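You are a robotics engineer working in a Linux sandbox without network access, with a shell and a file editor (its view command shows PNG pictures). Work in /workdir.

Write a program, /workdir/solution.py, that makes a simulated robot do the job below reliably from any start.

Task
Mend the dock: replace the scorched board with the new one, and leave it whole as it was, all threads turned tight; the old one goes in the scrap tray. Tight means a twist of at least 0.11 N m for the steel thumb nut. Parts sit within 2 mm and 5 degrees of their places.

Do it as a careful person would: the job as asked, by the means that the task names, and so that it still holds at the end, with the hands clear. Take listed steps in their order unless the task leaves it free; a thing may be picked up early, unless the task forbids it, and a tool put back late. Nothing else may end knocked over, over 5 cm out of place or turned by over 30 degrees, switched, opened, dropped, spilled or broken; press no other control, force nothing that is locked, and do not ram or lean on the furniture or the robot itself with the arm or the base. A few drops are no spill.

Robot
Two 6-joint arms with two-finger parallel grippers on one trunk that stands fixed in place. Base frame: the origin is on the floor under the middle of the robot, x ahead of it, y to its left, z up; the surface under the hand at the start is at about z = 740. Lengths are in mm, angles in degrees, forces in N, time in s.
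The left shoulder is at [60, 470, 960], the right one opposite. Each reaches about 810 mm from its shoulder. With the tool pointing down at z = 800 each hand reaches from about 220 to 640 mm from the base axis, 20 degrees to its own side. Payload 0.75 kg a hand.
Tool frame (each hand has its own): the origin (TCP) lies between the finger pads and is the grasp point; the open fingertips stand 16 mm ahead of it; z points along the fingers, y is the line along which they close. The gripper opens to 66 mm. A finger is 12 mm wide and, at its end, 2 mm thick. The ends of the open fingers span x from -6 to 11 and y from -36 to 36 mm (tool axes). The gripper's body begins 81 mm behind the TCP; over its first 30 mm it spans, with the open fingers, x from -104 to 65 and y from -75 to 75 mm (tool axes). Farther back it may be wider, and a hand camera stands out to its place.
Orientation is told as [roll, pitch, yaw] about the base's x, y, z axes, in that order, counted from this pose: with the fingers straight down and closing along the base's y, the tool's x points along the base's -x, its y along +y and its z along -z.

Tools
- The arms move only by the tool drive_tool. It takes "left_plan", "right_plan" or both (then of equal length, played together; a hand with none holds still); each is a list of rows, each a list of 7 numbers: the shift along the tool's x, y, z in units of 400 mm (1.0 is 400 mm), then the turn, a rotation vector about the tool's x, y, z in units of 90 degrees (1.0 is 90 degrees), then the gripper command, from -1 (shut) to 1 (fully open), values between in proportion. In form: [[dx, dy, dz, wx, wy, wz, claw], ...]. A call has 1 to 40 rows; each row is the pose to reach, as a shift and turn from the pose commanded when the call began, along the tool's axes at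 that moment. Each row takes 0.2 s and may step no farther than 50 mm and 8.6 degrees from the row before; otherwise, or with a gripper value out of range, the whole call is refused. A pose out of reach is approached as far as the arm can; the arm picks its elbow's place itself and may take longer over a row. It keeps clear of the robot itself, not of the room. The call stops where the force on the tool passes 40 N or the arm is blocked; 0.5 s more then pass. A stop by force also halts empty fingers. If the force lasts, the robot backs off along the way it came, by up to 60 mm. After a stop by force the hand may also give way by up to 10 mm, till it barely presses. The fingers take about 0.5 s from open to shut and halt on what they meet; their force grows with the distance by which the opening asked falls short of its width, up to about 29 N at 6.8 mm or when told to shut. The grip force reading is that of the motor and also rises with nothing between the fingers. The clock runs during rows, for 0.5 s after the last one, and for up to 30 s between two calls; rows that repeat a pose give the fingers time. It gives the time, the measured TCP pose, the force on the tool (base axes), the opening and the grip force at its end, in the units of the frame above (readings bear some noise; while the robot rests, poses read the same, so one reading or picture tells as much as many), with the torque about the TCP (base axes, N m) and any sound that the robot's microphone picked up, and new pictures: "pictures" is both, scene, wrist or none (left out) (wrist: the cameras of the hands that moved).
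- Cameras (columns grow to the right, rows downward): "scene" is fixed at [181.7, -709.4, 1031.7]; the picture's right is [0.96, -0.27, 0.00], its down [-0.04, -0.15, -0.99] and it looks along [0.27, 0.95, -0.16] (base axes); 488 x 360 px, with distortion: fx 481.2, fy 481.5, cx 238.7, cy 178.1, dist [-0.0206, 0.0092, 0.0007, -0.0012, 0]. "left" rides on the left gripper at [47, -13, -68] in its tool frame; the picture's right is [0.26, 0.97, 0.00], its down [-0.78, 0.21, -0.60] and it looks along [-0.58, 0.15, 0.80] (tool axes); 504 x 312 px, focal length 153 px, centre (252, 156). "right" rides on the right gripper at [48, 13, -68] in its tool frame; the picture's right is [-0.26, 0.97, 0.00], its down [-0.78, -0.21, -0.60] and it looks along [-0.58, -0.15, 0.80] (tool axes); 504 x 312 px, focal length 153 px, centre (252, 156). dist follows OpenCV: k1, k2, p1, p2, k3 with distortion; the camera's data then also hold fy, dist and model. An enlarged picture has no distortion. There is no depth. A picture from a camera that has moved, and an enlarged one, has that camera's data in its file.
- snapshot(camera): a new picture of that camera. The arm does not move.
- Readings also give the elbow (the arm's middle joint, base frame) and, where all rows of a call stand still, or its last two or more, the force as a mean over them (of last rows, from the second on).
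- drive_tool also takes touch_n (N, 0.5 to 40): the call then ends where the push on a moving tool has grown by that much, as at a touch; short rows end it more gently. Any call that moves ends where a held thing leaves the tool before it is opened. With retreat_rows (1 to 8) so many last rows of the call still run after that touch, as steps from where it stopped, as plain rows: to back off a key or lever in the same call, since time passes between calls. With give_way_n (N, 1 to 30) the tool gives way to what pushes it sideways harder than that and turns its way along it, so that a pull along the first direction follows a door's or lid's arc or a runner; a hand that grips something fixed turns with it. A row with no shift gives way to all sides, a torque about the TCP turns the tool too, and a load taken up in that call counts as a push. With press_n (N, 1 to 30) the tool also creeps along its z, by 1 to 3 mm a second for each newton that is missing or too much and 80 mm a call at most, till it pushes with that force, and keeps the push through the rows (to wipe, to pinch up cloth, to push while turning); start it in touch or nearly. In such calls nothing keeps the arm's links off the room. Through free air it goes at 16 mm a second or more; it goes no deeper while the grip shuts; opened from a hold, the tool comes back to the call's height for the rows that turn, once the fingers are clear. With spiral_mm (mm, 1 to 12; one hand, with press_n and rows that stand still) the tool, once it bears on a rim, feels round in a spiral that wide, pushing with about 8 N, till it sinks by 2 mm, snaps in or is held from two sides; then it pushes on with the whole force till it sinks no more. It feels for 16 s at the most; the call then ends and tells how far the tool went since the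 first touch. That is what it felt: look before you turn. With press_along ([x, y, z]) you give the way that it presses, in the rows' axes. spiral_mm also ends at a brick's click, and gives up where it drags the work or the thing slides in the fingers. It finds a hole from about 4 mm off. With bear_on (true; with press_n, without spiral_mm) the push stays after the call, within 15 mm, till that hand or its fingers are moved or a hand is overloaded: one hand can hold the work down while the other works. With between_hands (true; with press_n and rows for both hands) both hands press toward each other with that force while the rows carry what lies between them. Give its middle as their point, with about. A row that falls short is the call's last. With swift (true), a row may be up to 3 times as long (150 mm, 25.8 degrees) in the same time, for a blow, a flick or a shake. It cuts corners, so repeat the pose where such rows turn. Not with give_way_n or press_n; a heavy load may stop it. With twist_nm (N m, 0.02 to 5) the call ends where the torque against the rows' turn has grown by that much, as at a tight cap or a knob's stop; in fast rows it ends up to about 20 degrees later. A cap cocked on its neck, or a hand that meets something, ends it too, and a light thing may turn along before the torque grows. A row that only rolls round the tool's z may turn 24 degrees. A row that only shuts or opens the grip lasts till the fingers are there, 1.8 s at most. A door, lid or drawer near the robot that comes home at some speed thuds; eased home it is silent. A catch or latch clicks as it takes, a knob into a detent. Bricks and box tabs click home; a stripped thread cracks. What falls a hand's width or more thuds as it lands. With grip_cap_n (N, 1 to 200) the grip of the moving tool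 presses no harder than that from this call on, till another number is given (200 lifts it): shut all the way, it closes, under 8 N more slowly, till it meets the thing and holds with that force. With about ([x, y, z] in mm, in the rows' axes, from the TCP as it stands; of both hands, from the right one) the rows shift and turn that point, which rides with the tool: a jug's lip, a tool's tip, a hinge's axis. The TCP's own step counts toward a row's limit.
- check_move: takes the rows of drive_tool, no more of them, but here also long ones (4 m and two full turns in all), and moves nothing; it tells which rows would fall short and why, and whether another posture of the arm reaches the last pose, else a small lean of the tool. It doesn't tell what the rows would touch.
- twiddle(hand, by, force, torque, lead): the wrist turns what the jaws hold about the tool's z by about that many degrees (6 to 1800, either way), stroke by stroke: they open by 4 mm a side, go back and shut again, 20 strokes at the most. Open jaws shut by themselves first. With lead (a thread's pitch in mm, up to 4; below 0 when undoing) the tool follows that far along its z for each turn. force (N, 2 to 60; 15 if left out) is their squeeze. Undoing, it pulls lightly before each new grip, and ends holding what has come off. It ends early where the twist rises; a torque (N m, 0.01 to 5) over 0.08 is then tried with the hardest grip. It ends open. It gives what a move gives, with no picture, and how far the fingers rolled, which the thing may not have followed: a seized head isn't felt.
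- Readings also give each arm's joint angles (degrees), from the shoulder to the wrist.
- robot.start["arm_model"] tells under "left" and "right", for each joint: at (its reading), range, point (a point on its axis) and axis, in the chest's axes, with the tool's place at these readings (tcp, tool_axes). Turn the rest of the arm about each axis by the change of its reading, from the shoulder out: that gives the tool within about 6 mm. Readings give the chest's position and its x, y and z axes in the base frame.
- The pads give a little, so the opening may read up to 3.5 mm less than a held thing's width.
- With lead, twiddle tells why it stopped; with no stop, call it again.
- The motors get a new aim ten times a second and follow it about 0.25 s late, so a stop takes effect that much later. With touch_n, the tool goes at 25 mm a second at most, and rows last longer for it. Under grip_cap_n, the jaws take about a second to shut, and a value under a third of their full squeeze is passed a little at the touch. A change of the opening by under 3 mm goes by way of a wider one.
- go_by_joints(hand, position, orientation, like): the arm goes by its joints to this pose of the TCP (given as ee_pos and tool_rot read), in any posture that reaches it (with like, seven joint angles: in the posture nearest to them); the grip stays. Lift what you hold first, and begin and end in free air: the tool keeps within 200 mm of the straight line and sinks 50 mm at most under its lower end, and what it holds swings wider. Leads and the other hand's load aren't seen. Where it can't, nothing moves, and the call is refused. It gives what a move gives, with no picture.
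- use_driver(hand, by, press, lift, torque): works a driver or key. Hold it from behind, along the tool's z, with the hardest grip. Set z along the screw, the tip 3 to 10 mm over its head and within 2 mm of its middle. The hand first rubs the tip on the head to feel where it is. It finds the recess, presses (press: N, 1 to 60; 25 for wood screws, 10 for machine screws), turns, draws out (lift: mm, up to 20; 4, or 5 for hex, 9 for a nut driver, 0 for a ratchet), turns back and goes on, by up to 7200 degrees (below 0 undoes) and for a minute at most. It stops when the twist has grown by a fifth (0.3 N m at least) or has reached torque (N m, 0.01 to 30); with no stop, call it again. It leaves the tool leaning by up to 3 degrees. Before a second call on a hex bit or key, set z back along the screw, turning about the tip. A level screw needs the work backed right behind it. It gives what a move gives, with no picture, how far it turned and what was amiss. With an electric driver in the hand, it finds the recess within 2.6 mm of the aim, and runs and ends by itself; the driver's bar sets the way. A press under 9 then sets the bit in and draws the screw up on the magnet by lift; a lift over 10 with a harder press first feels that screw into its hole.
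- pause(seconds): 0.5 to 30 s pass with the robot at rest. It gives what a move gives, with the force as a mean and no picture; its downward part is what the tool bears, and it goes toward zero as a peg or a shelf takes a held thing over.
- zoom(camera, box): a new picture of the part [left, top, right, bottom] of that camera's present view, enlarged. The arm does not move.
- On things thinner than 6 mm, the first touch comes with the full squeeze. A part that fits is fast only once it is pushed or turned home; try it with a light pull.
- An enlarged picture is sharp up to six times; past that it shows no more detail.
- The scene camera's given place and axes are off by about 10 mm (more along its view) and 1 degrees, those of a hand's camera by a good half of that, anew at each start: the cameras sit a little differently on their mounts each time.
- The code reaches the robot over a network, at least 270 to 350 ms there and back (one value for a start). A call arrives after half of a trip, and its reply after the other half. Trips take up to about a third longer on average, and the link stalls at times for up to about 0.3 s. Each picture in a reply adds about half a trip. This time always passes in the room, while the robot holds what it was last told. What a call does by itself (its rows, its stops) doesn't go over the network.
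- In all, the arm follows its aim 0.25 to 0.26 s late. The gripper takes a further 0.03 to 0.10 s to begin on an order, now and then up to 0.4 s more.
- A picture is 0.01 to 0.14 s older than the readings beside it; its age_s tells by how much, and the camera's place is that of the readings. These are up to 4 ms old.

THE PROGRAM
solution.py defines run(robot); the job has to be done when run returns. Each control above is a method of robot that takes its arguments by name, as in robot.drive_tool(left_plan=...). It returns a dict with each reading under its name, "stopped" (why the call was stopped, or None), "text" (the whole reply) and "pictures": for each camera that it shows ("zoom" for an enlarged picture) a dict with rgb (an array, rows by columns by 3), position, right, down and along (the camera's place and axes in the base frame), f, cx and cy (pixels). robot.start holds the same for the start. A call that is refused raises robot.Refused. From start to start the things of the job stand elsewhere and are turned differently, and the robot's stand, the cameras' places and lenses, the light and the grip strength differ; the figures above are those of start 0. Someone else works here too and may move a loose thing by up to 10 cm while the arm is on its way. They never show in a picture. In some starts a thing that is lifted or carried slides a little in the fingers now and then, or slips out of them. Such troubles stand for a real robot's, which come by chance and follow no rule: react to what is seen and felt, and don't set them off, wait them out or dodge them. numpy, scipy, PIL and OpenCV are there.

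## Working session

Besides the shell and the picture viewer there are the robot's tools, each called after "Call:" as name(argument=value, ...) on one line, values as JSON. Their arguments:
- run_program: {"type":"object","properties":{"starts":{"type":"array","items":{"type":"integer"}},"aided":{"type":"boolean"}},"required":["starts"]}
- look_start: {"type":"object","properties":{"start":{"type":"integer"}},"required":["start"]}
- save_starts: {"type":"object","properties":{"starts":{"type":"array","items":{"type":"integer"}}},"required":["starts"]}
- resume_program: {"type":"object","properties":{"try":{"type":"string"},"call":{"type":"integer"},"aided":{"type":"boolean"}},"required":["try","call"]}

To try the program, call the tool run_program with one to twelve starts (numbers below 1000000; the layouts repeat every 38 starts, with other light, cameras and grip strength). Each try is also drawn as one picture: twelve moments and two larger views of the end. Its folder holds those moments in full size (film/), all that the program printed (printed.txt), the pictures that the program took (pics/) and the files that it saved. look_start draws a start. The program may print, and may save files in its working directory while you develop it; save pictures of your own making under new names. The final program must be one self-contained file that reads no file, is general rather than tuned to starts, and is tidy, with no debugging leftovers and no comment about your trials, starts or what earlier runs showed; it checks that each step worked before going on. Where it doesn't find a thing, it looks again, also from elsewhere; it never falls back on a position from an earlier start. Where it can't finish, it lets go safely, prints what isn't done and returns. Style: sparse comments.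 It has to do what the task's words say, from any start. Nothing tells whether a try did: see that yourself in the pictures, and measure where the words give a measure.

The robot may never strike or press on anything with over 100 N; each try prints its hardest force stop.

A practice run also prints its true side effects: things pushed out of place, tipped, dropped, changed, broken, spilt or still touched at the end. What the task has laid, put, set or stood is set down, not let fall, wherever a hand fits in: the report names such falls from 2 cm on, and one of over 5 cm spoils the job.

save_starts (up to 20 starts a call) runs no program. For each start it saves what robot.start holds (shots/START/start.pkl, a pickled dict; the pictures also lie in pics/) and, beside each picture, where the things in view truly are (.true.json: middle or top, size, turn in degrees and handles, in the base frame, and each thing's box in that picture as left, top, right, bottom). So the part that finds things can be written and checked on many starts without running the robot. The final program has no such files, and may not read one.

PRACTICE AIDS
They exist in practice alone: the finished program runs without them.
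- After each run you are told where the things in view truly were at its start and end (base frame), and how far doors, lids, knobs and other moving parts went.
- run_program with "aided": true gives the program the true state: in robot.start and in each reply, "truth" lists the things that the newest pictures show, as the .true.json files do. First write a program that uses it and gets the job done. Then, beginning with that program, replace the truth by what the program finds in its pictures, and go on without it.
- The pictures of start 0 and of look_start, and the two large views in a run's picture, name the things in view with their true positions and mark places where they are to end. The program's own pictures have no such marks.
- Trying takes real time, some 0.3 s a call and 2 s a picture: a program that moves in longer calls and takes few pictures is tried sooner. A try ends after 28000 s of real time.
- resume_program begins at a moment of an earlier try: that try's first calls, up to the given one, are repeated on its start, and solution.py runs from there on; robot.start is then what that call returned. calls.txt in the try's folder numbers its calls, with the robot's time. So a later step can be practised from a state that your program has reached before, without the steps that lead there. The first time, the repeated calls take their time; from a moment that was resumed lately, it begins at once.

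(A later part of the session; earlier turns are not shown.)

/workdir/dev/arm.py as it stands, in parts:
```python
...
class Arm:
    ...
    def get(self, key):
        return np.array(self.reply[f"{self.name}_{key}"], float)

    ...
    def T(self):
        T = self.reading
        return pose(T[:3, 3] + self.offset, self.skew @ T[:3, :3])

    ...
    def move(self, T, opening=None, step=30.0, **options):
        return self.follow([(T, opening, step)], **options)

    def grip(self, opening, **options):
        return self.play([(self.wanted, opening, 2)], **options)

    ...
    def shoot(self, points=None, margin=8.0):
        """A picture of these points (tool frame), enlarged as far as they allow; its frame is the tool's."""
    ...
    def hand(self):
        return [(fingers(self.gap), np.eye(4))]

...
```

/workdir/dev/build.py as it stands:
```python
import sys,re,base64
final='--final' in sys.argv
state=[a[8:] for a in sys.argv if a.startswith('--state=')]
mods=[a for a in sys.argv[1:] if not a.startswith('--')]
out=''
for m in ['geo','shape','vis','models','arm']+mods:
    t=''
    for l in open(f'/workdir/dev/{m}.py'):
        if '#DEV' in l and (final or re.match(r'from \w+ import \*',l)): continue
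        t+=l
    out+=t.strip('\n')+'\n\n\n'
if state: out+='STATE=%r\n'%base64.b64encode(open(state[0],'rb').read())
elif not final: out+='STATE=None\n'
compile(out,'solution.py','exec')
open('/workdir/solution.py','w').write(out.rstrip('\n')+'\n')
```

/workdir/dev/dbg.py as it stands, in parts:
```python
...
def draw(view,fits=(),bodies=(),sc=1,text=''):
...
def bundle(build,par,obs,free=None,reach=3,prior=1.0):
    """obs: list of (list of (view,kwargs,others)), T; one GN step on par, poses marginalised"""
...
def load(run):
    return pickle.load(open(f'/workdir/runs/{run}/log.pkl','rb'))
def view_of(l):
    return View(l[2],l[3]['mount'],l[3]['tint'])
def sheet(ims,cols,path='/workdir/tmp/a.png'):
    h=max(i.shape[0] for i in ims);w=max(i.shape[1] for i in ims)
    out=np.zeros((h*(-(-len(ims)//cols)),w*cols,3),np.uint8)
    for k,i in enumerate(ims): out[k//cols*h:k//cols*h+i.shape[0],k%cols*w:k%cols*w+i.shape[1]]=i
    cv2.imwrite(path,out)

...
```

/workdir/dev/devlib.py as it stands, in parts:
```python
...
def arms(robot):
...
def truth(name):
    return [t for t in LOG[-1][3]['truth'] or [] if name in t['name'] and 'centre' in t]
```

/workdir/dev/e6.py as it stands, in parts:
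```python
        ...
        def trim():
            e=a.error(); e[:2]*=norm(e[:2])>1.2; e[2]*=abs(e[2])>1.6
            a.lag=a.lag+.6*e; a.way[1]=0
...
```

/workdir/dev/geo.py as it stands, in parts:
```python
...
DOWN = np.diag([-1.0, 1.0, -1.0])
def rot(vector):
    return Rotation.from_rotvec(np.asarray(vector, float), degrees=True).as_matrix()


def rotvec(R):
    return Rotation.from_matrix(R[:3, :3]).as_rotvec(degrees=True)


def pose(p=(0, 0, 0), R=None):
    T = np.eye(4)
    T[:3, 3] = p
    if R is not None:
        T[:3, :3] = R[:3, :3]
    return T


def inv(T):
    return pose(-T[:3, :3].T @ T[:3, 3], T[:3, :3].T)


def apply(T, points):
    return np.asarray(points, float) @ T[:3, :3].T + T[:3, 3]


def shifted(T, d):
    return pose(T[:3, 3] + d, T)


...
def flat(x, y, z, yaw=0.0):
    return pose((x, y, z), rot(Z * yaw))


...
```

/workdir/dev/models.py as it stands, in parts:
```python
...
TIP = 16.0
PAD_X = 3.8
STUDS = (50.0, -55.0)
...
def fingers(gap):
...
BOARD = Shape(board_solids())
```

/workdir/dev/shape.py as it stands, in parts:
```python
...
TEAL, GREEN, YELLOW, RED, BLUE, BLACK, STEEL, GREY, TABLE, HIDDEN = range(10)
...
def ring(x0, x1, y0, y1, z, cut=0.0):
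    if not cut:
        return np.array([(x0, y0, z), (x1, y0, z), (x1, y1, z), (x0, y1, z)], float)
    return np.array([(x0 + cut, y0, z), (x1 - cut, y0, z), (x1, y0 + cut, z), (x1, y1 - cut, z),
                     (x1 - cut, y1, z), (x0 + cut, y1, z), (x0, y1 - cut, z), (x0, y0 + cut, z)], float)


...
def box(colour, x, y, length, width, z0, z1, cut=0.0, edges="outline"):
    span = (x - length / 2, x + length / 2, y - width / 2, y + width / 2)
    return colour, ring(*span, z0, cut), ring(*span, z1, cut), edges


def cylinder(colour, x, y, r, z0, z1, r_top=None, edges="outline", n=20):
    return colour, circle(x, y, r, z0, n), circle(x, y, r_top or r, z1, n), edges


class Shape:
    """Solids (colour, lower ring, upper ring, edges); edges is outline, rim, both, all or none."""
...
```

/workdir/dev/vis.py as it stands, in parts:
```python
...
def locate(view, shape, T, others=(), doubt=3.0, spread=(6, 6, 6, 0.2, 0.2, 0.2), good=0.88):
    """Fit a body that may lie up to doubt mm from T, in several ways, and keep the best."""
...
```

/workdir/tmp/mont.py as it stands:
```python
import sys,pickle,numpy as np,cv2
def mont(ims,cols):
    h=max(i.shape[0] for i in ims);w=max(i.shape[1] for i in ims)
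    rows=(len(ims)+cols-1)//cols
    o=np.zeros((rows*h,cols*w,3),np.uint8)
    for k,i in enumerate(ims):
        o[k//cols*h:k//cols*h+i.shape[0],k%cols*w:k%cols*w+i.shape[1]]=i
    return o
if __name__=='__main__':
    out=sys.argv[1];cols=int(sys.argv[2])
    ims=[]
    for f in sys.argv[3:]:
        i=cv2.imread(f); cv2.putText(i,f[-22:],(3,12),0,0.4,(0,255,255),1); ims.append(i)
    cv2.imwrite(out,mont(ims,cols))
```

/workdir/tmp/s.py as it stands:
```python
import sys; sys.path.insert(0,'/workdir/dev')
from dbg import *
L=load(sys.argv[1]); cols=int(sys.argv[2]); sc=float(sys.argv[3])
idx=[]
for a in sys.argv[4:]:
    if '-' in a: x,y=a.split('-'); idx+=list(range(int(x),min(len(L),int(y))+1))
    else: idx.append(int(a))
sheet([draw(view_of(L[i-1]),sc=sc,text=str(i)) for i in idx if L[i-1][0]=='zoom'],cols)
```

View /workdir/tmp/a.png

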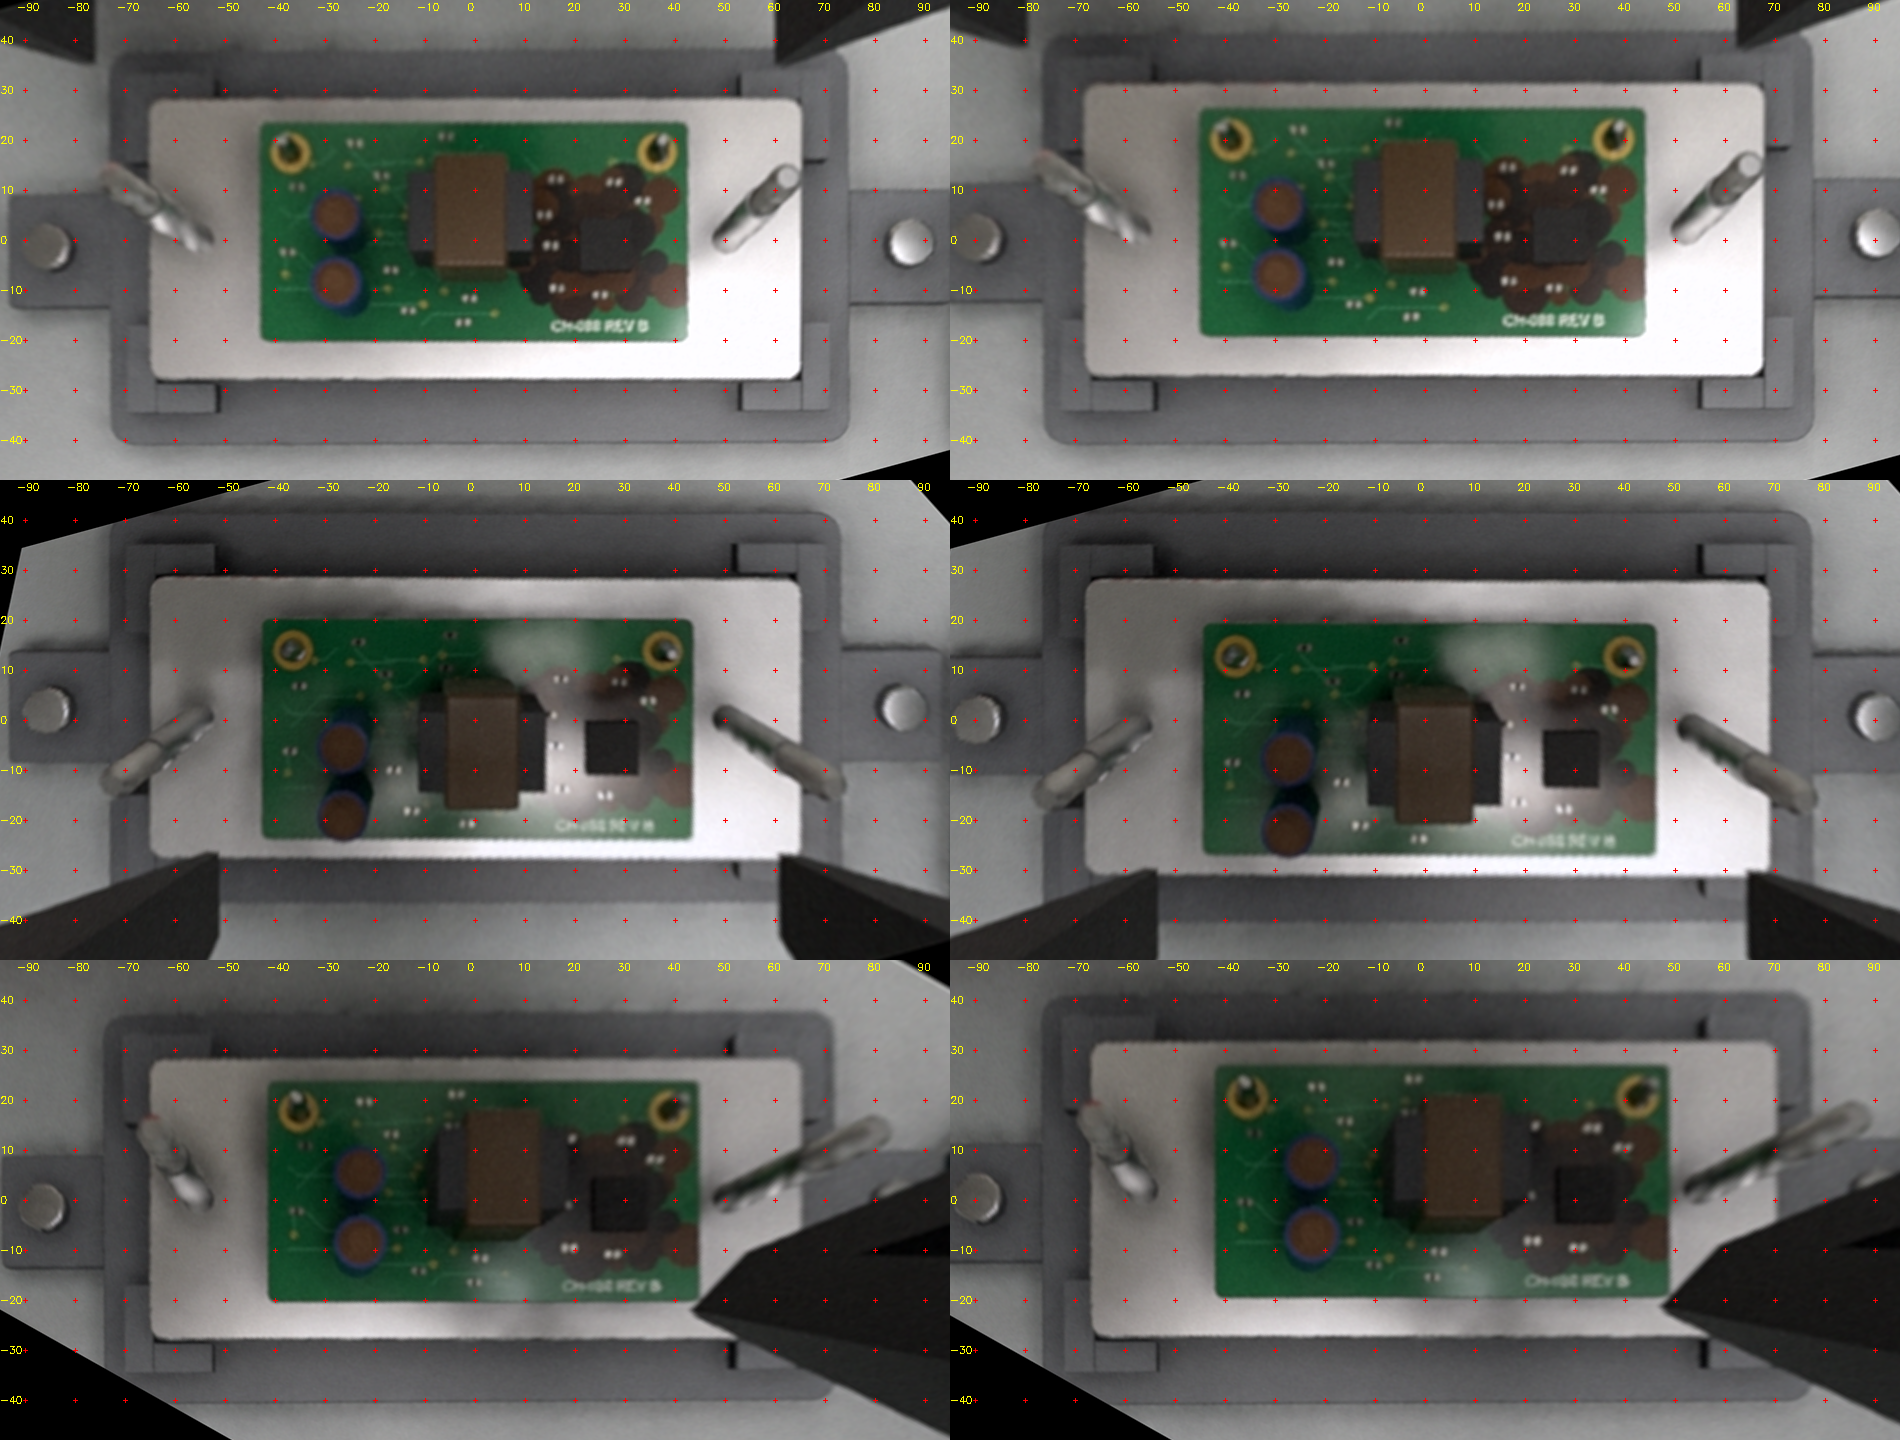

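```bash
cd /workdir/dev; cat > e8.py <<'EOF'
from devlib import *  #DEV
def job(robot):
    a,b,save,_=arms(robot)
    D=flat(380,145,752,-90)
    def tr(): print([(t['name'],t['centre'],t['yaw'],t.get('tilt')) for t in truth('board')+truth('base')])
    def pick(B,shape=None):
        G=B@pose((0,0,4.5),DOWN)@pose((-PAD_X,0,-TIP)); a.lag*=0
        a.move(shifted(G,75*Z),opening=32); a.move(shifted(G,45*Z),step=8)
        g=inv(a.T)@B; v=a.shoot(apply(g,BOARD.points),10)
        if shape:
            F=locate(v,shape,g,a.hand(),4,(8,8,8,.3,.3,3)); print(F.score,(a.T@F.T)[:3,3]); B=a.T@F.T
            G=B@pose((0,0,4.5),DOWN)@pose((-PAD_X,0,-TIP))
        a.move(shifted(G,18*Z),step=4); a.trim(1); a.move(G,step=4); a.shoot(apply(inv(a.T)@B,BOARD.points),10); tr()
        a.grip(0); H=inv(a.T)@B; a.shoot(apply(H,BOARD.points),10); tr()
        for h in (8,20,60):
            a.move(shifted(G,h*Z),step=3); a.shoot(apply(H,BOARD.points),25); tr()
        return H
    H=pick(D@pose((1,-1.2,5)))
    P=flat(495,259,744,-103)@inv(H)
    a.move(shifted(P,70*Z),step=15); a.shoot(); a.move(shifted(P,25*Z),step=10); a.trim(); a.shoot(); a.move(shifted(P,-1*Z),step=3); a.shoot(); tr(); a.grip(32)
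    a.move(shifted(P,80*Z),step=8); a.shoot(); tr()
    corners=ring(-80,80,-45,45,0); a.lag*=0
    for p,yaw in (((0,0,100),0),((0,10,80),-90),((0,-10,80),90),((20,0,70),0),((-10,0,70),-180),((0,0,70),-135),((0,0,70),-45),((0,0,70),45)):
        a.move(pose(D[:3,3]+p,rot(yaw*Z)@DOWN),opening=66); a.shoot(apply(inv(a.T)@D,corners),3); a.shoot(apply(inv(a.T)@D,[(35,15,5)]),3); a.shoot(apply(inv(a.T)@D,[(-35,15,5)]),3)
    save('empty')
    H=pick(flat(263,157,740,141),BOARD)
    P=D@pose((0,0,5))@inv(H); a.lag*=0
    a.move(shifted(P,70*Z),step=15)
    save('board',H=H)
    for h in (50,30,20,12):
        a.move(shifted(P,h*Z),step=5); a.shoot(); a.shoot(apply(inv(a.T)@D,corners),3); tr()
EOF
python3 build.py devlib e8 --state=../runs/014_start3/state_185.pkl
```

```text
(no output)
```

Call:
resume_program(try="014_start3", call=185, aided=true)

```text
start 3: the program ran to its end; ended at 424 s after 82 calls; force stops 0; side effects: dock board is still touched; picture: runs/016_start3/film.png
truly, at the start (base frame, mm): new board middle [263.0, 157.0, 748.0], turned 141.0 degrees; dock cover middle [380.0, 145.0, 768.0], turned -90.0 degrees; steel thumb nut middle [380.0, 200.0, 784.0], turned -90.0 degrees; steel thumb nut middle [380.0, 95.0, 784.0], turned -90.0 degrees; scrap tray top [495.0, 259.0, 744.0], turned -103.0 degrees; dock base middle [380.0, 145.0, 766.0], turned -90.0 degrees; scrap tray middle [495.0, 259.0, 750.0], turned -103.0 degrees; dock leaflet middle [689.0, 88.0, 873.0], turned -98.0 degrees
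truly, at the end (base frame, mm): new board middle [378.0, 147.0, 777.0], turned -89.0 degrees; dock cover middle [363.0, -23.0, 756.0], turned -91.0 degrees; steel thumb nut middle [312.0, 269.0, 745.0], turned -82.0 degrees; steel thumb nut middle [352.0, 279.0, 745.0], turned -80.0 degrees; scorched board middle [497.0, 259.0, 752.0], turned -103.0 degrees; scrap tray top [495.0, 259.0, 744.0], turned -103.0 degrees; dock base middle [381.0, 145.0, 766.0], turned -90.0 degrees; scrap tray middle [495.0, 259.0, 750.0], turned -103.0 degrees; dock leaflet middle [689.0, 88.0, 873.0], turned -98.0 degrees; middle frame middle [490.0, -380.0, 751.0], turned -92.0 degrees; back shell middle [495.0, -600.0, 763.0], turned -90.0 degrees; screen unit middle [620.0, -390.0, 746.0], turned -88.0 degrees
] err [-1.  -1.2  0.9] [-0.3  0.   0.3] F [ 0.5 -0.4  1.5] Tz 0.0 q7 -160.7 gap 31.8 0.2
  [245] 400.4 l dr tip [260.9 157.9 745.3] err [1.5 1.6 0.6] [-0.2  0.1  0.4] F [ 0.7 -0.5  1.7] Tz -0.01 q7 -161.1 gap 31.8 0.1
[('new board', [263.0, 157.0, 748.0], 141.0, 0), ('dock base', [381.0, 145.0, 766.0], -90.0, 0)]
  [247] 402.3 l dr tip [261.6 158.  743.9] err [ 2.2  1.6 -0.8] [-0.3 -0.2  0.6] F [ 1.  -1.1  5.2] Tz 0.09 q7 -160.5 gap 18.9 33.3
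[('new board', [265.0, 159.0, 748.0], 142.0, 0), ('dock base', [381.0, 145.0, 766.0], -90.0, 0)]
  [249] 404.3 l dr tip [261.6 158.9 751.9] err [ 2.2  2.5 -0.8] [-0.2 -0.2  0.2] F [ 2.  -3.5 -2.9] Tz -0.02 q7 -160.9 gap 18.9 32.7
[('new board', [264.0, 160.0, 756.0], 141.0, 0), ('dock base', [381.0, 145.0, 766.0], -90.0, 0)]
  [251] 406.4 l dr tip [261.  159.4 761.7] err [ 1.6  3.1 -3. ] [-0.2 -0.2 -0. ] F [ 0.6 -1.1 -3.3] Tz -0.07 q7 -161.3 gap 18.9 32.9
[('new board', [264.0, 160.0, 766.0], 141.0, 0), ('dock base', [381.0, 145.0, 766.0], -90.0, 0)]
  [253] 410.6 l dr tip [260.4 160.8 801.3] err [ 0.9  4.4 -3.4] [ 0.  -0.1 -0. ] F [ 0.8 -0.8 -4. ] Tz -0.03 q7 -161.7 gap 18.9 33.3
[('new board', [262.0, 162.0, 805.0], 141.0, 0), ('dock base', [381.0, 145.0, 766.0], -90.0, 0)]
  [255] 413.7 l dr tip [375.4 145.5 826.8] err [-2.   3.7 -3.9] [0.2 0.2 0.1] F [-3.   3.3 -0.4] Tz 0.07 q7 -43.6 gap 18.9 32.9
STATE 255 board
  [256] 415.3 l dr tip [378.  143.1 810.1] err [ 0.6  1.3 -0.6] [-0.1 -0.2  0.1] F [ 0.1 -0.2  1.5] Tz 0.06 q7 -43.4 gap 18.9 33.3
[('new board', [378.0, 147.0, 813.0], -90.0, 1), ('scorched board', [497.0, 259.0, 752.0], -103.0, 0), ('dock base', [381.0, 145.0, 766.0], -90.0, 0)]
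  [259] 418.0 l dr tip [377.8 143.2 789.9] err [ 0.5  1.3 -0.8] [-0.   0.   0.2] F [-1.3  0.2  2. ] Tz 0.02 q7 -43.2 gap 18.9 33.1
[('new board', [378.0, 147.0, 793.0], -90.0, 1), ('scorched board', [497.0, 259.0, 752.0], -103.0, 0), ('dock base', [381.0, 145.0, 766.0], -90.0, 0)]
  [262] 420.2 l dr tip [378.4 142.4 781.3] err [1.  0.6 0.6] [-0.1 -0.2  0.2] F [ 0.6 -0.4  2. ] Tz 0.03 q7 -43.1 gap 18.9 32.9
[('new board', [379.0, 146.0, 785.0], -90.0, 1), ('scorched board', [497.0, 259.0, 752.0], -103.0, 0), ('dock base', [381.0, 145.0, 766.0], -90.0, 0)]
  [265] 422.5 l dr tip [377.6 143.3 773.6] err [0.2 1.4 0.9] [-0.  -0.1  0.3] F [ 0.3 -1.6  2.1] Tz 0.02 q7 -43.0 gap 18.9 33.0
[('new board', [378.0, 147.0, 777.0], -89.0, 1), ('scorched board', [497.0, 259.0, 752.0], -103.0, 0), ('dock base', [381.0, 145.0, 766.0], -90.0, 0)]
```

```bash
cd /workdir/dev; head -32 ../runs/016_start3/printed.txt | cut -c1-200; python3 ../tmp/s.py 016_start3 4 1 188 193 197 199 206 210-220 222 243 248 257 258 261 264 267
```

```text
  [186] 331.6 l dr tip [376.1 141.1 834.3] err [-2.7  0.9 -2.2] [-0.   0.1  0. ] F [ 2.7 -3.2 -1.3] Tz 0.01 q7 -44.2 gap 32.1 0.0
  [187] 333.3 l dr tip [377.5 138.3 807.4] err [-1.3 -1.9  0.9] [-0.1 -0.1 -0.4] F [ 0.8 -0.3  2. ] Tz 0.02 q7 -44.4 gap 32.1 0.1
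  [189] 336.0 l dr tip [377.2 138.7 781. ] err [-1.6 -1.5  1.5] [-0.2 -0.2 -0.1] F [ 0.2 -0.7  1.6] Tz 0.02 q7 -44.0 gap 32.1 0.1
  [190] 337.9 l dr tip [381.5 141.3 760.4] err [ 2.7  1.1 -1.1] [-0.3 -0.2  0.1] F [ 0.  -1.3  2.9] Tz 0.03 q7 -44.3 gap 32.1 0.1
[('new board', [263.0, 157.0, 748.0], 141.0, 0), ('scorched board', [379.0, 145.0, 765.0], -90.0, 0), ('dock base', [380.0, 145.0, 766.0], -90.0, 0)]
  [192] 339.8 l dr tip [379.9 140.8 760.1] err [ 1.1  0.6 -1.4] [-0.3 -0.1  0. ] F [-1.1 -0.3  7.8] Tz 0.06 q7 -44.2 gap 18.9 33.1
[('new board', [263.0, 157.0, 748.0], 141.0, 0), ('scorched board', [381.0, 145.0, 765.0], -90.0, 0), ('dock base', [381.0, 145.0, 766.0], -90.0, 0)]
  [194] 341.8 l dr tip [380.1 142.4 766.5] err [ 1.3  2.2 -3. ] [-0.  -0.  -0.2] F [ 2.7 -1.8 -3.3] Tz 0.01 q7 -44.5 gap 18.9 32.9
[('new board', [263.0, 157.0, 748.0], 141.0, 0), ('scorched board', [381.0, 146.0, 771.0], -90.0, 0), ('dock base', [381.0, 145.0, 766.0], -90.0, 0)]
  [196] 343.9 l dr tip [379.3 143.7 777.2] err [ 0.5  3.5 -4.3] [ 0.2  0.2 -0.1] F [ 0.8 -0.6 -3.1] Tz -0.01 q7 -44.5 gap 18.9 32.6
[('new board', [263.0, 157.0, 748.0], 141.0, 0), ('scorched board', [380.0, 147.0, 782.0], -90.0, 1), ('dock base', [381.0, 145.0, 766.0], -90.0, 0)]
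  [198] 348.1 l dr tip [379.6 144.4 817.5] err [ 0.8  4.2 -4. ] [0.4 0.2 0. ] F [ 0.5 -1.  -4.1] Tz -0.02 q7 -44.7 gap 18.9 33.0
[('new board', [263.0, 157.0, 748.0], 141.0, 0), ('scorched board', [380.0, 148.0, 822.0], -90.0, 1), ('dock base', [381.0, 145.0, 766.0], -90.0, 0)]
  [200] 351.6 l dr tip [493.9 258.9 813.3] err [-1.5  3.3 -3.8] [0.3 0.3 0.3] F [-5.7  2.1  0.8] Tz 0.0 q7 -77.5 gap 18.9 33.3
  [202] 354.0 l dr tip [496.9 257.3 771.5] err [ 1.5  1.7 -0.6] [ 0.1 -0.2  0.1] F [ 0.5 -0.9  1.8] Tz -0.03 q7 -77.5 gap 18.9 32.9
  [204] 357.1 l dr tip [496.5 256.2 747.3] err [1.1 0.6 1.2] [-0.  -0.2  0.2] F [ 0.  -0.2  6.6] Tz 0.07 q7 -77.1 gap 18.9 33.1
[('new board', [263.0, 157.0, 748.0], 141.0, 0), ('scorched board', [497.0, 259.0, 752.0], -103.0, 1), ('dock base', [381.0, 145.0, 766.0], -90.0, 0)]
  [206] 359.1 l dr tip [496.8 256.2 745.9] err [ 1.4  0.6 -0.2] [-0.2 -0.4  0.3] F [1.3 0.2 8.4] Tz 0.03 q7 -77.0 gap 32.1 0.6
  [207] 362.1 l dr tip [492.5 256.9 823.4] err [-2.9  1.3 -3.7] [ 0.1  0.2 -0.4] F [ 1.   0.6 -3.6] Tz -0.03 q7 -78.1 gap 31.8 0.1
[('new board', [263.0, 157.0, 748.0], 141.0, 0), ('scorched board', [497.0, 259.0, 752.0], -103.0, 0), ('dock base', [381.0, 145.0, 766.0], -90.0, 0)]
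  [209] 365.1 l dr tip [378.8 142.7 837.9] err [-1.2 -2.3  1.9] [-0.1 -0.1 -0.3] F [ 4.7 -4.7 -2.4] Tz 0.06 q7 44.8 gap 65.7 0.1
  [213] 368.6 l dr tip [379.5 155.4 817.5] err [-0.5  0.4  1.5] [-0.2 -0.   0. ] F [ 0.3 -0.8  1.6] Tz -0.01 q7 -45.8 gap 65.7 0.1
  [217] 372.7 l dr tip [378.  137.  813.3] err [-2.   2.  -2.7] [ 0.2  0.1 -0.1] F [-1.7  1.1  1.2] Tz -0.04 q7 135.8 gap 65.7 0.0
  [221] 376.1 l dr tip [398.5 147.  804.5] err [-1.5  2.  -1.5] [ 0.1  0.1 -0. ] F [-2.6  2.3  1.8] Tz 0.01 q7 43.3 gap 65.7 0.0
  [225] 380.0 l dr tip [371.3 144.2 806.4] err [ 1.3 -0.8  0.4] [-0.1 -0.2  0.3] F [ 3.6 -4.5 -1. ] Tz 0.02 q7 -133.6 gap 65.7 0.1
  [229] 382.8 l dr tip [378.3 149.1 805.4] err [-1.7  4.1 -0.6] [ 0.1  0.2 -0.1] F [-3.5  2.8  1.5] Tz -0.01 q7 -90.2 gap 65.7 0.0
  [233] 386.0 l dr tip [378.2 148.7 803.5] err [-1.8  3.7 -2.5] [0.4 0.2 0.1] F [-2.1  1.5  1.3] Tz -0.02 q7 0.2 gap 65.7 0.0
  [237] 389.2 l dr tip [379.  147.6 804.4] err [-1.   2.6 -1.6] [0.3 0.1 0.2] F [-3.9  3.1  1.2] Tz 0.01 q7 90.1 gap 65.7 0.0
STATE 240 empty
  [241] 394.0 l dr tip [260.3 159.2 820.5] err [ 0.3 -0.2  1. ] [-0.  -0.1 -0.2] F [ 3.  -4.1 -2.8] Tz 0.0 q7 -161.8 gap 31.8 0.1
  [242] 395.6 l dr tip [259.1 159.1 791.4] err [-0.9 -0.3  1.9] [-0.2 -0.2 -0.2] F [ 0.5 -0.7  2.6] Tz -0.02 q7 -161.4 gap 31.8 0.0
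0.7820224719101123 [262.44 153.94 740.22]
```

View /workdir/tmp/a.png

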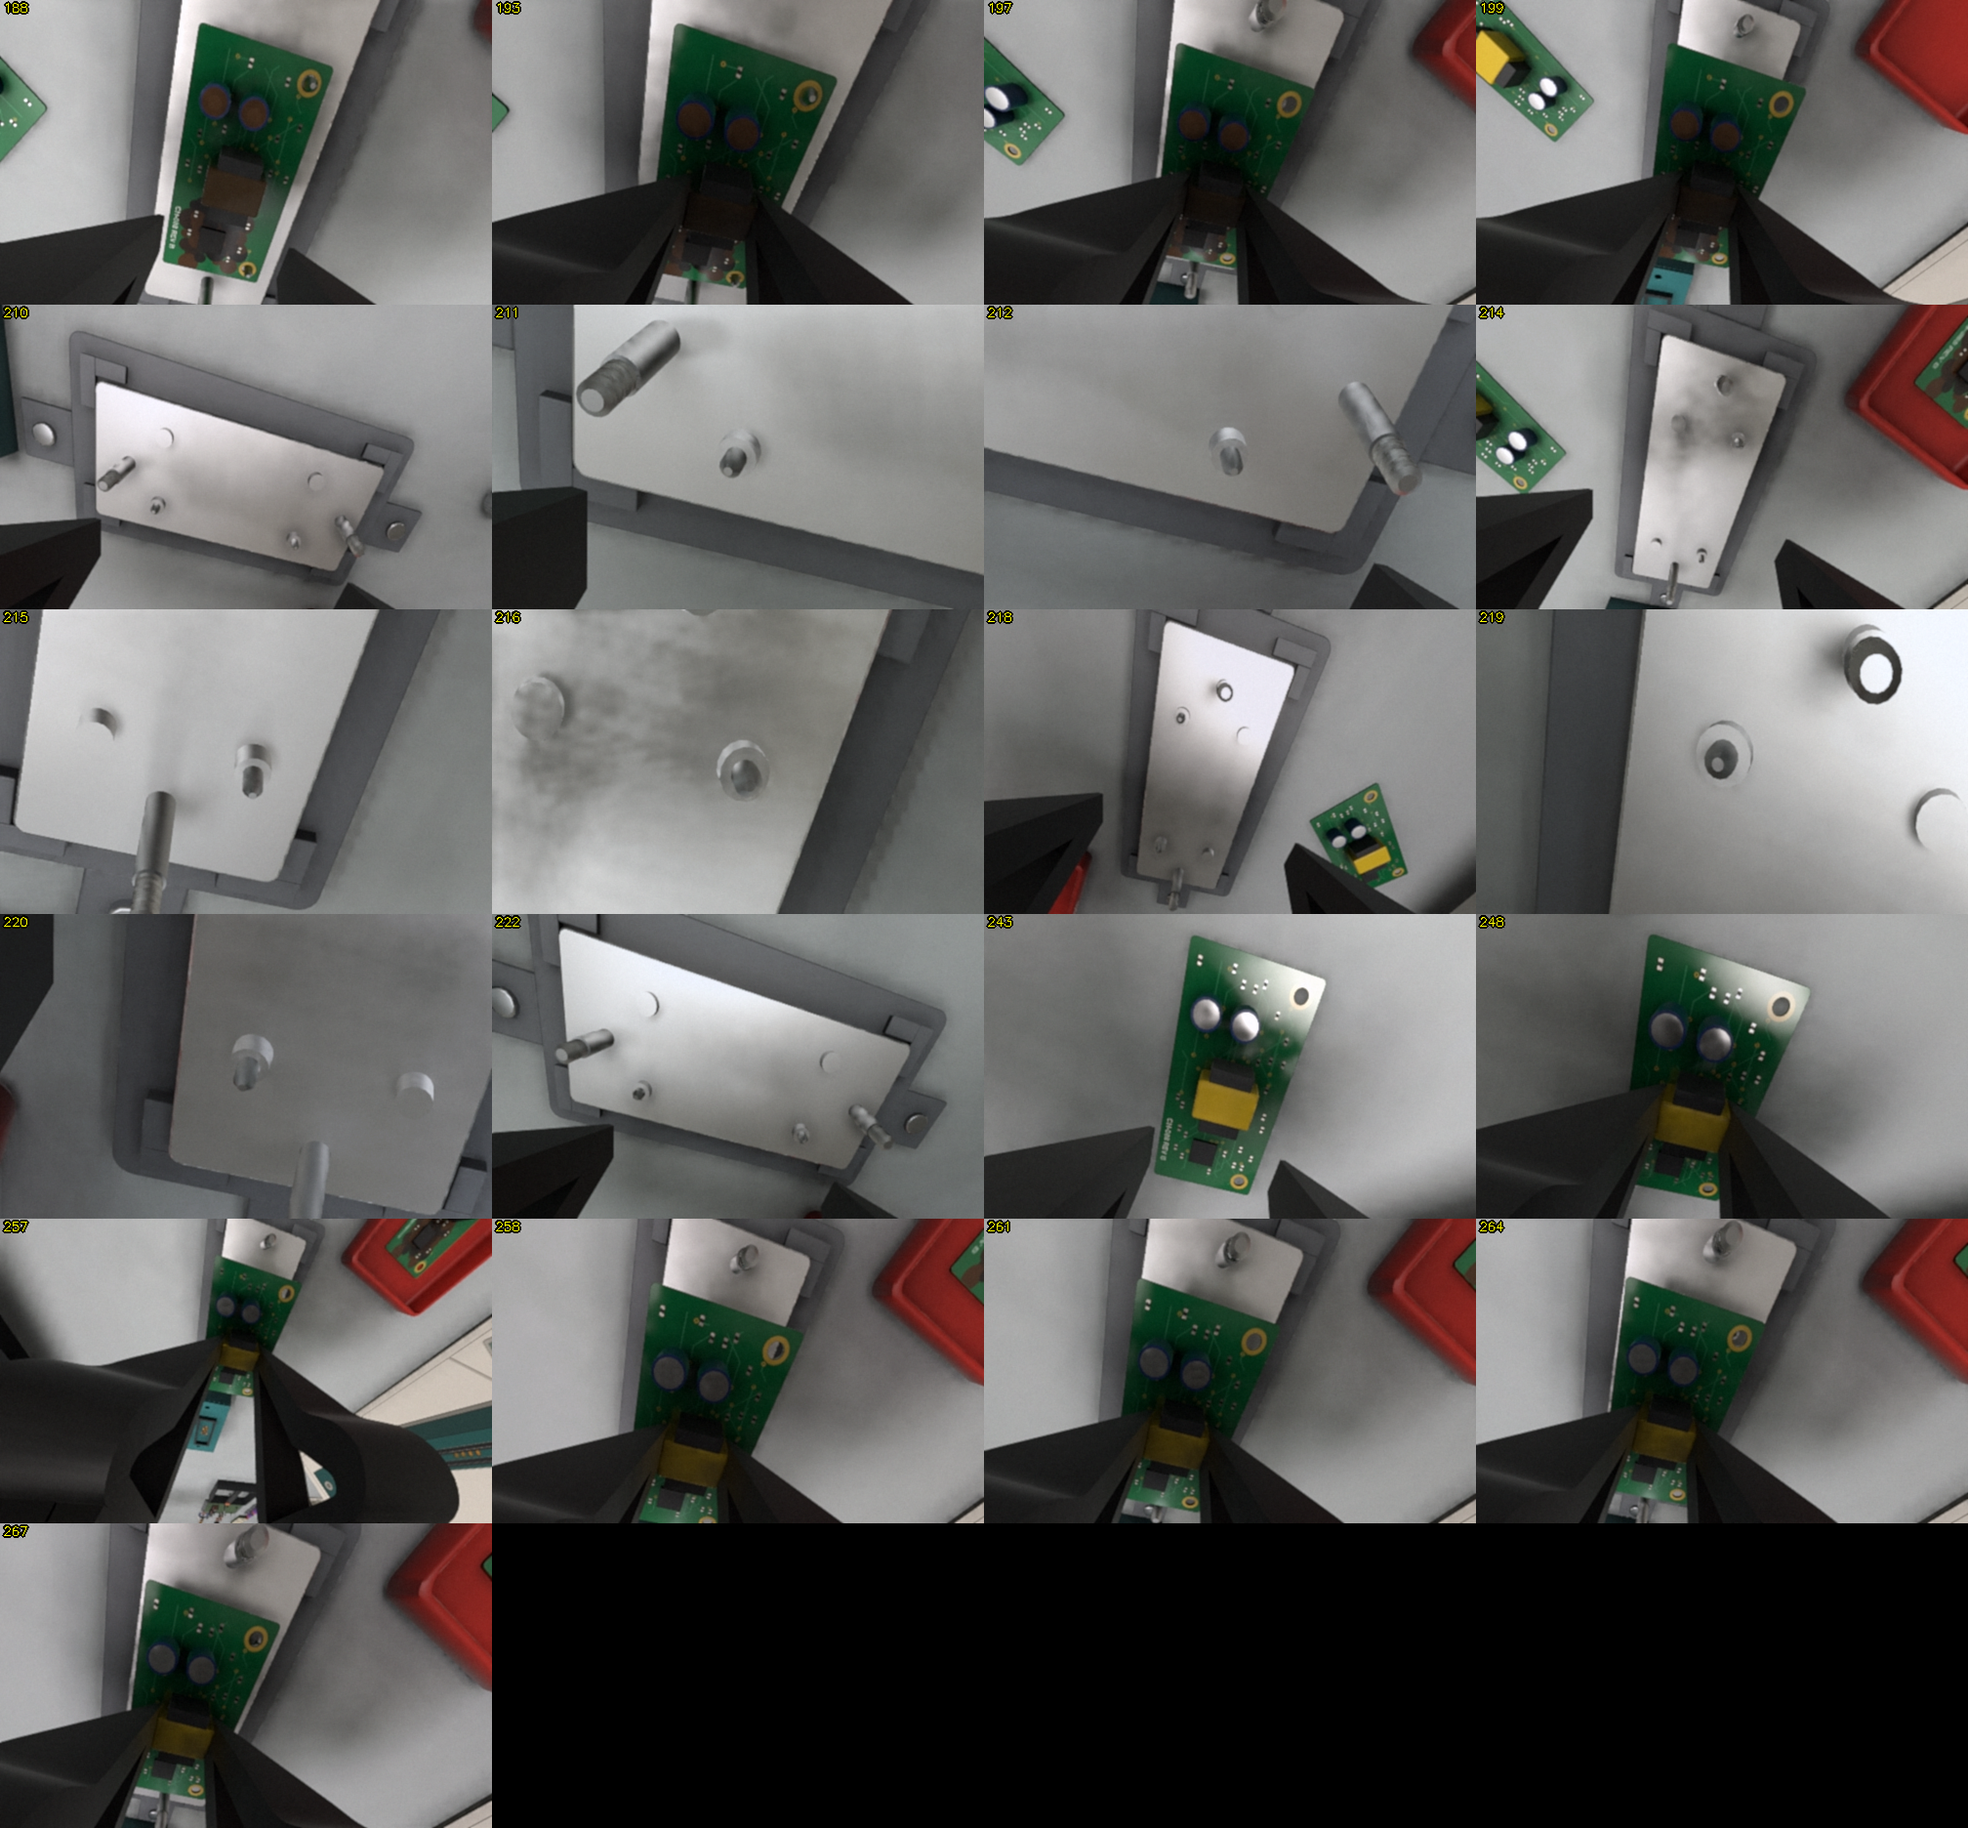

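```bash
cd /workdir/dev; cat ../tmp/v2.py; cat > ../tmp/m2.py <<'EOF'
import sys; sys.path.insert(0,'/workdir/dev')
from dbg import *
from models import *
L=load('016_start3'); D=flat(381,145,752,-90)
def base(w=56,cut=1.2,sr=2.5,st=1.5,sh=36,sc=1.5,px=35,py=15,pr=1.7,pt=.7,ph=13,pc=3,nl=154,nw=82,nz=-7):
    s=[box(TABLE,0,0,130,w,-7,0,cut,'rim'),box(GREY,0,0,nl,nw,-12,nz,2.5,'none')]
    for x in STUDS: s+=[cylinder(STEEL,x,0,sr,0,sh-sc),cylinder(STEEL,x,0,sr,sh-sc,sh,st,'both')]
    for x in (-px,px): s+=[cylinder(STEEL,x,py,pr,5,ph-pc),cylinder(STEEL,x,py,pr,ph-pc,ph,pt,'both')]
    return Shape(s)
obs=[];oth=[(fingers(66),np.eye(4))]
for i in range(210,240,4):
    l=L[i-1]; vs=[view_of(L[i-1+k]) for k in range(3)]
    F=locate(vs[0],base(),inv(l[4])@D,oth,3,(5,5,5,.5,.5,.5)); print(F.score,(inv(D)@l[4]@F.T)[:3,3],rotvec(inv(D)@l[4]@F.T))
    obs.append(dict(T=F.T,views=[(v,{},oth) for v in vs]))
par=dict(w=56,sr=2.5,st=1.5,sh=36,sc=1.5,px=35,py=15,pr=1.7,pt=.7,ph=12,pc=3)
for r in (8,6,4,3,3,2,2): par=bundle(base,par,obs,reach=r); print(par)
sheet([draw(v,bodies=[(base(**par),o['T'])]) for o in obs for v,_,_ in o['views']][:16],4)
EOF
python3 ../tmp/m2.py
```

```text
import sys; sys.path.insert(0,'/workdir/dev')
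from dbg import *
from models import *
def reading(r,n): return pose(r[n+'_ee_pos'],Rotation.from_euler('xyz',r[n+'_tool_rot'],degrees=True).as_matrix()@DOWN)
OUT=[]
for run in sorted(glob.glob('/workdir/runs/007*')):
    P,T=pickle.load(open(run+'/z.pkl','rb'))
    for n in ('left','right'):
        Q=[p for p in P if p['cam']==n]
        fin=[p for p in Q if p['tag']=='fin']
        M=inv(reading(fin[0]['read'],n))@camera_pose(fin[0]); M0=M
        views=[View(p,M) for p in fin[:2]];shapes=[fingers(p['read'][n+'_finger_gap']) for p in fin[:2]]
        best=Fit(np.eye(4))
        for start in np.vstack([np.zeros(3), 6 * np.eye(3), -6 * np.eye(3)]):
            found = fit(views, shapes, pose(start), spread=(6, 6, 6, 0.5, 0.5, 0.5), search=45,reaches=(24, 18, 12, 8, 5, 3, 2, 2), pivot=M[:3, 3])
            best = max(best, found, key=lambda f: f.score)
            if best.score > 0.85: break
        M=inv(best.T)@M
        print(run[-8:],n,'%.2f'%best.score,M[:3,3]-M0[:3,3],rotvec(best.T),np.sqrt(np.diag(np.linalg.inv(best.info))))
        D=flat(*T['dock cover']['centre'][:2],752,-90); off=np.zeros(3); sk=np.eye(3)
        for p in Q:
            R=reading(p['read'],n); gap=p['read'][n+'_finger_gap']
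            e=dict(run=run[-8:],arm=n,p=p,M=M,M0=M0,R=R,gap=gap,tag=p['tag'],truth=T,finfo=best.info)
            if p['tag']=='dock':
                H=pose(R[:3,3]+off,sk@R[:3,:3])
                F=locate(View(p,M),CLOSED_DOCK,inv(H)@D,[(fingers(gap),np.eye(4))],15,(20,20,20,6,6,6))
                H=D@inv(F.T); e.update(G=F.T,score=F.score,info=F.info)
                if F.score>.7: off,sk=H[:3,3]-R[:3,3],H[:3,:3]@R[:3,:3].T
                print('   %.2f %d'%(F.score,F.count),R[:3,3]-D[:3,3],round(yaw_of(R@pose(R=DOWN))),H[:3,3]-R[:3,3],rotvec(H@inv(R)))
            e['H']=pose(R[:3,3]+off,sk@R[:3,:3]); OUT.append(e)
pickle.dump(OUT,open('/workdir/tmp/set7.pkl','wb'))
0.8731117824773413 [ 0.82 -1.23 -0.7 ] [-0.1  -0.06  0.25]
0.8804347826086957 [ 0.85 -0.14  0.95] [ 0.09 -0.2   0.33]
0.9097472924187726 [ 0.74 -0.83 -0.36] [ 0.06 -0.13  0.13]
0.8469945355191257 [ 0.94 -1.19 -0.46] [-0.39  0.11  0.27]
0.8434782608695652 [ 1.15 -0.35  0.17] [ 0.39 -0.07  0.14]
0.8678571428571429 [ 0.43 -0.13  0.1 ] [ 0.47 -0.38 -0.  ]
0.8408304498269896 [ 0.3  -0.95 -0.16] [-0.02 -0.24  0.02]
0.875 [ 1.15 -1.35 -0.41] [-0.15 -0.16  0.18]
rms 1.244 score 0.714
{'w': 55.83, 'sr': 2.631, 'st': 1.572, 'sh': 36.705, 'sc': 1.788, 'px': 35.083, 'py': 14.976, 'pr': 1.874, 'pt': 0.795, 'ph': 12.572, 'pc': 3.362}
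rms 0.913 score 0.760
{'w': 55.803, 'sr': 2.692, 'st': 1.58, 'sh': 36.891, 'sc': 1.925, 'px': 35.09, 'py': 14.956, 'pr': 1.907, 'pt': 0.821, 'ph': 12.717, 'pc': 3.368}
rms 0.693 score 0.790
{'w': 55.792, 'sr': 2.724, 'st': 1.557, 'sh': 36.863, 'sc': 1.941, 'px': 35.105, 'py': 14.943, 'pr': 1.897, 'pt': 0.807, 'ph': 12.755, 'pc': 3.184}
rms 0.565 score 0.808
{'w': 55.787, 'sr': 2.748, 'st': 1.548, 'sh': 36.781, 'sc': 1.916, 'px': 35.114, 'py': 14.933, 'pr': 1.891, 'pt': 0.807, 'ph': 12.757, 'pc': 3.015}
rms 0.549 score 0.816
{'w': 55.786, 'sr': 2.766, 'st': 1.55, 'sh': 36.731, 'sc': 1.901, 'px': 35.107, 'py': 14.928, 'pr': 1.887, 'pt': 0.805, 'ph': 12.772, 'pc': 2.901}
rms 0.433 score 0.821
{'w': 55.784, 'sr': 2.776, 'st': 1.542, 'sh': 36.697, 'sc': 1.9, 'px': 35.109, 'py': 14.92, 'pr': 1.88, 'pt': 0.796, 'ph': 12.741, 'pc': 2.736}
rms 0.424 score 0.818
{'w': 55.784, 'sr': 2.784, 'st': 1.542, 'sh': 36.675, 'sc': 1.904, 'px': 35.111, 'py': 14.92, 'pr': 1.875, 'pt': 0.787, 'ph': 12.681, 'pc': 2.58}
```

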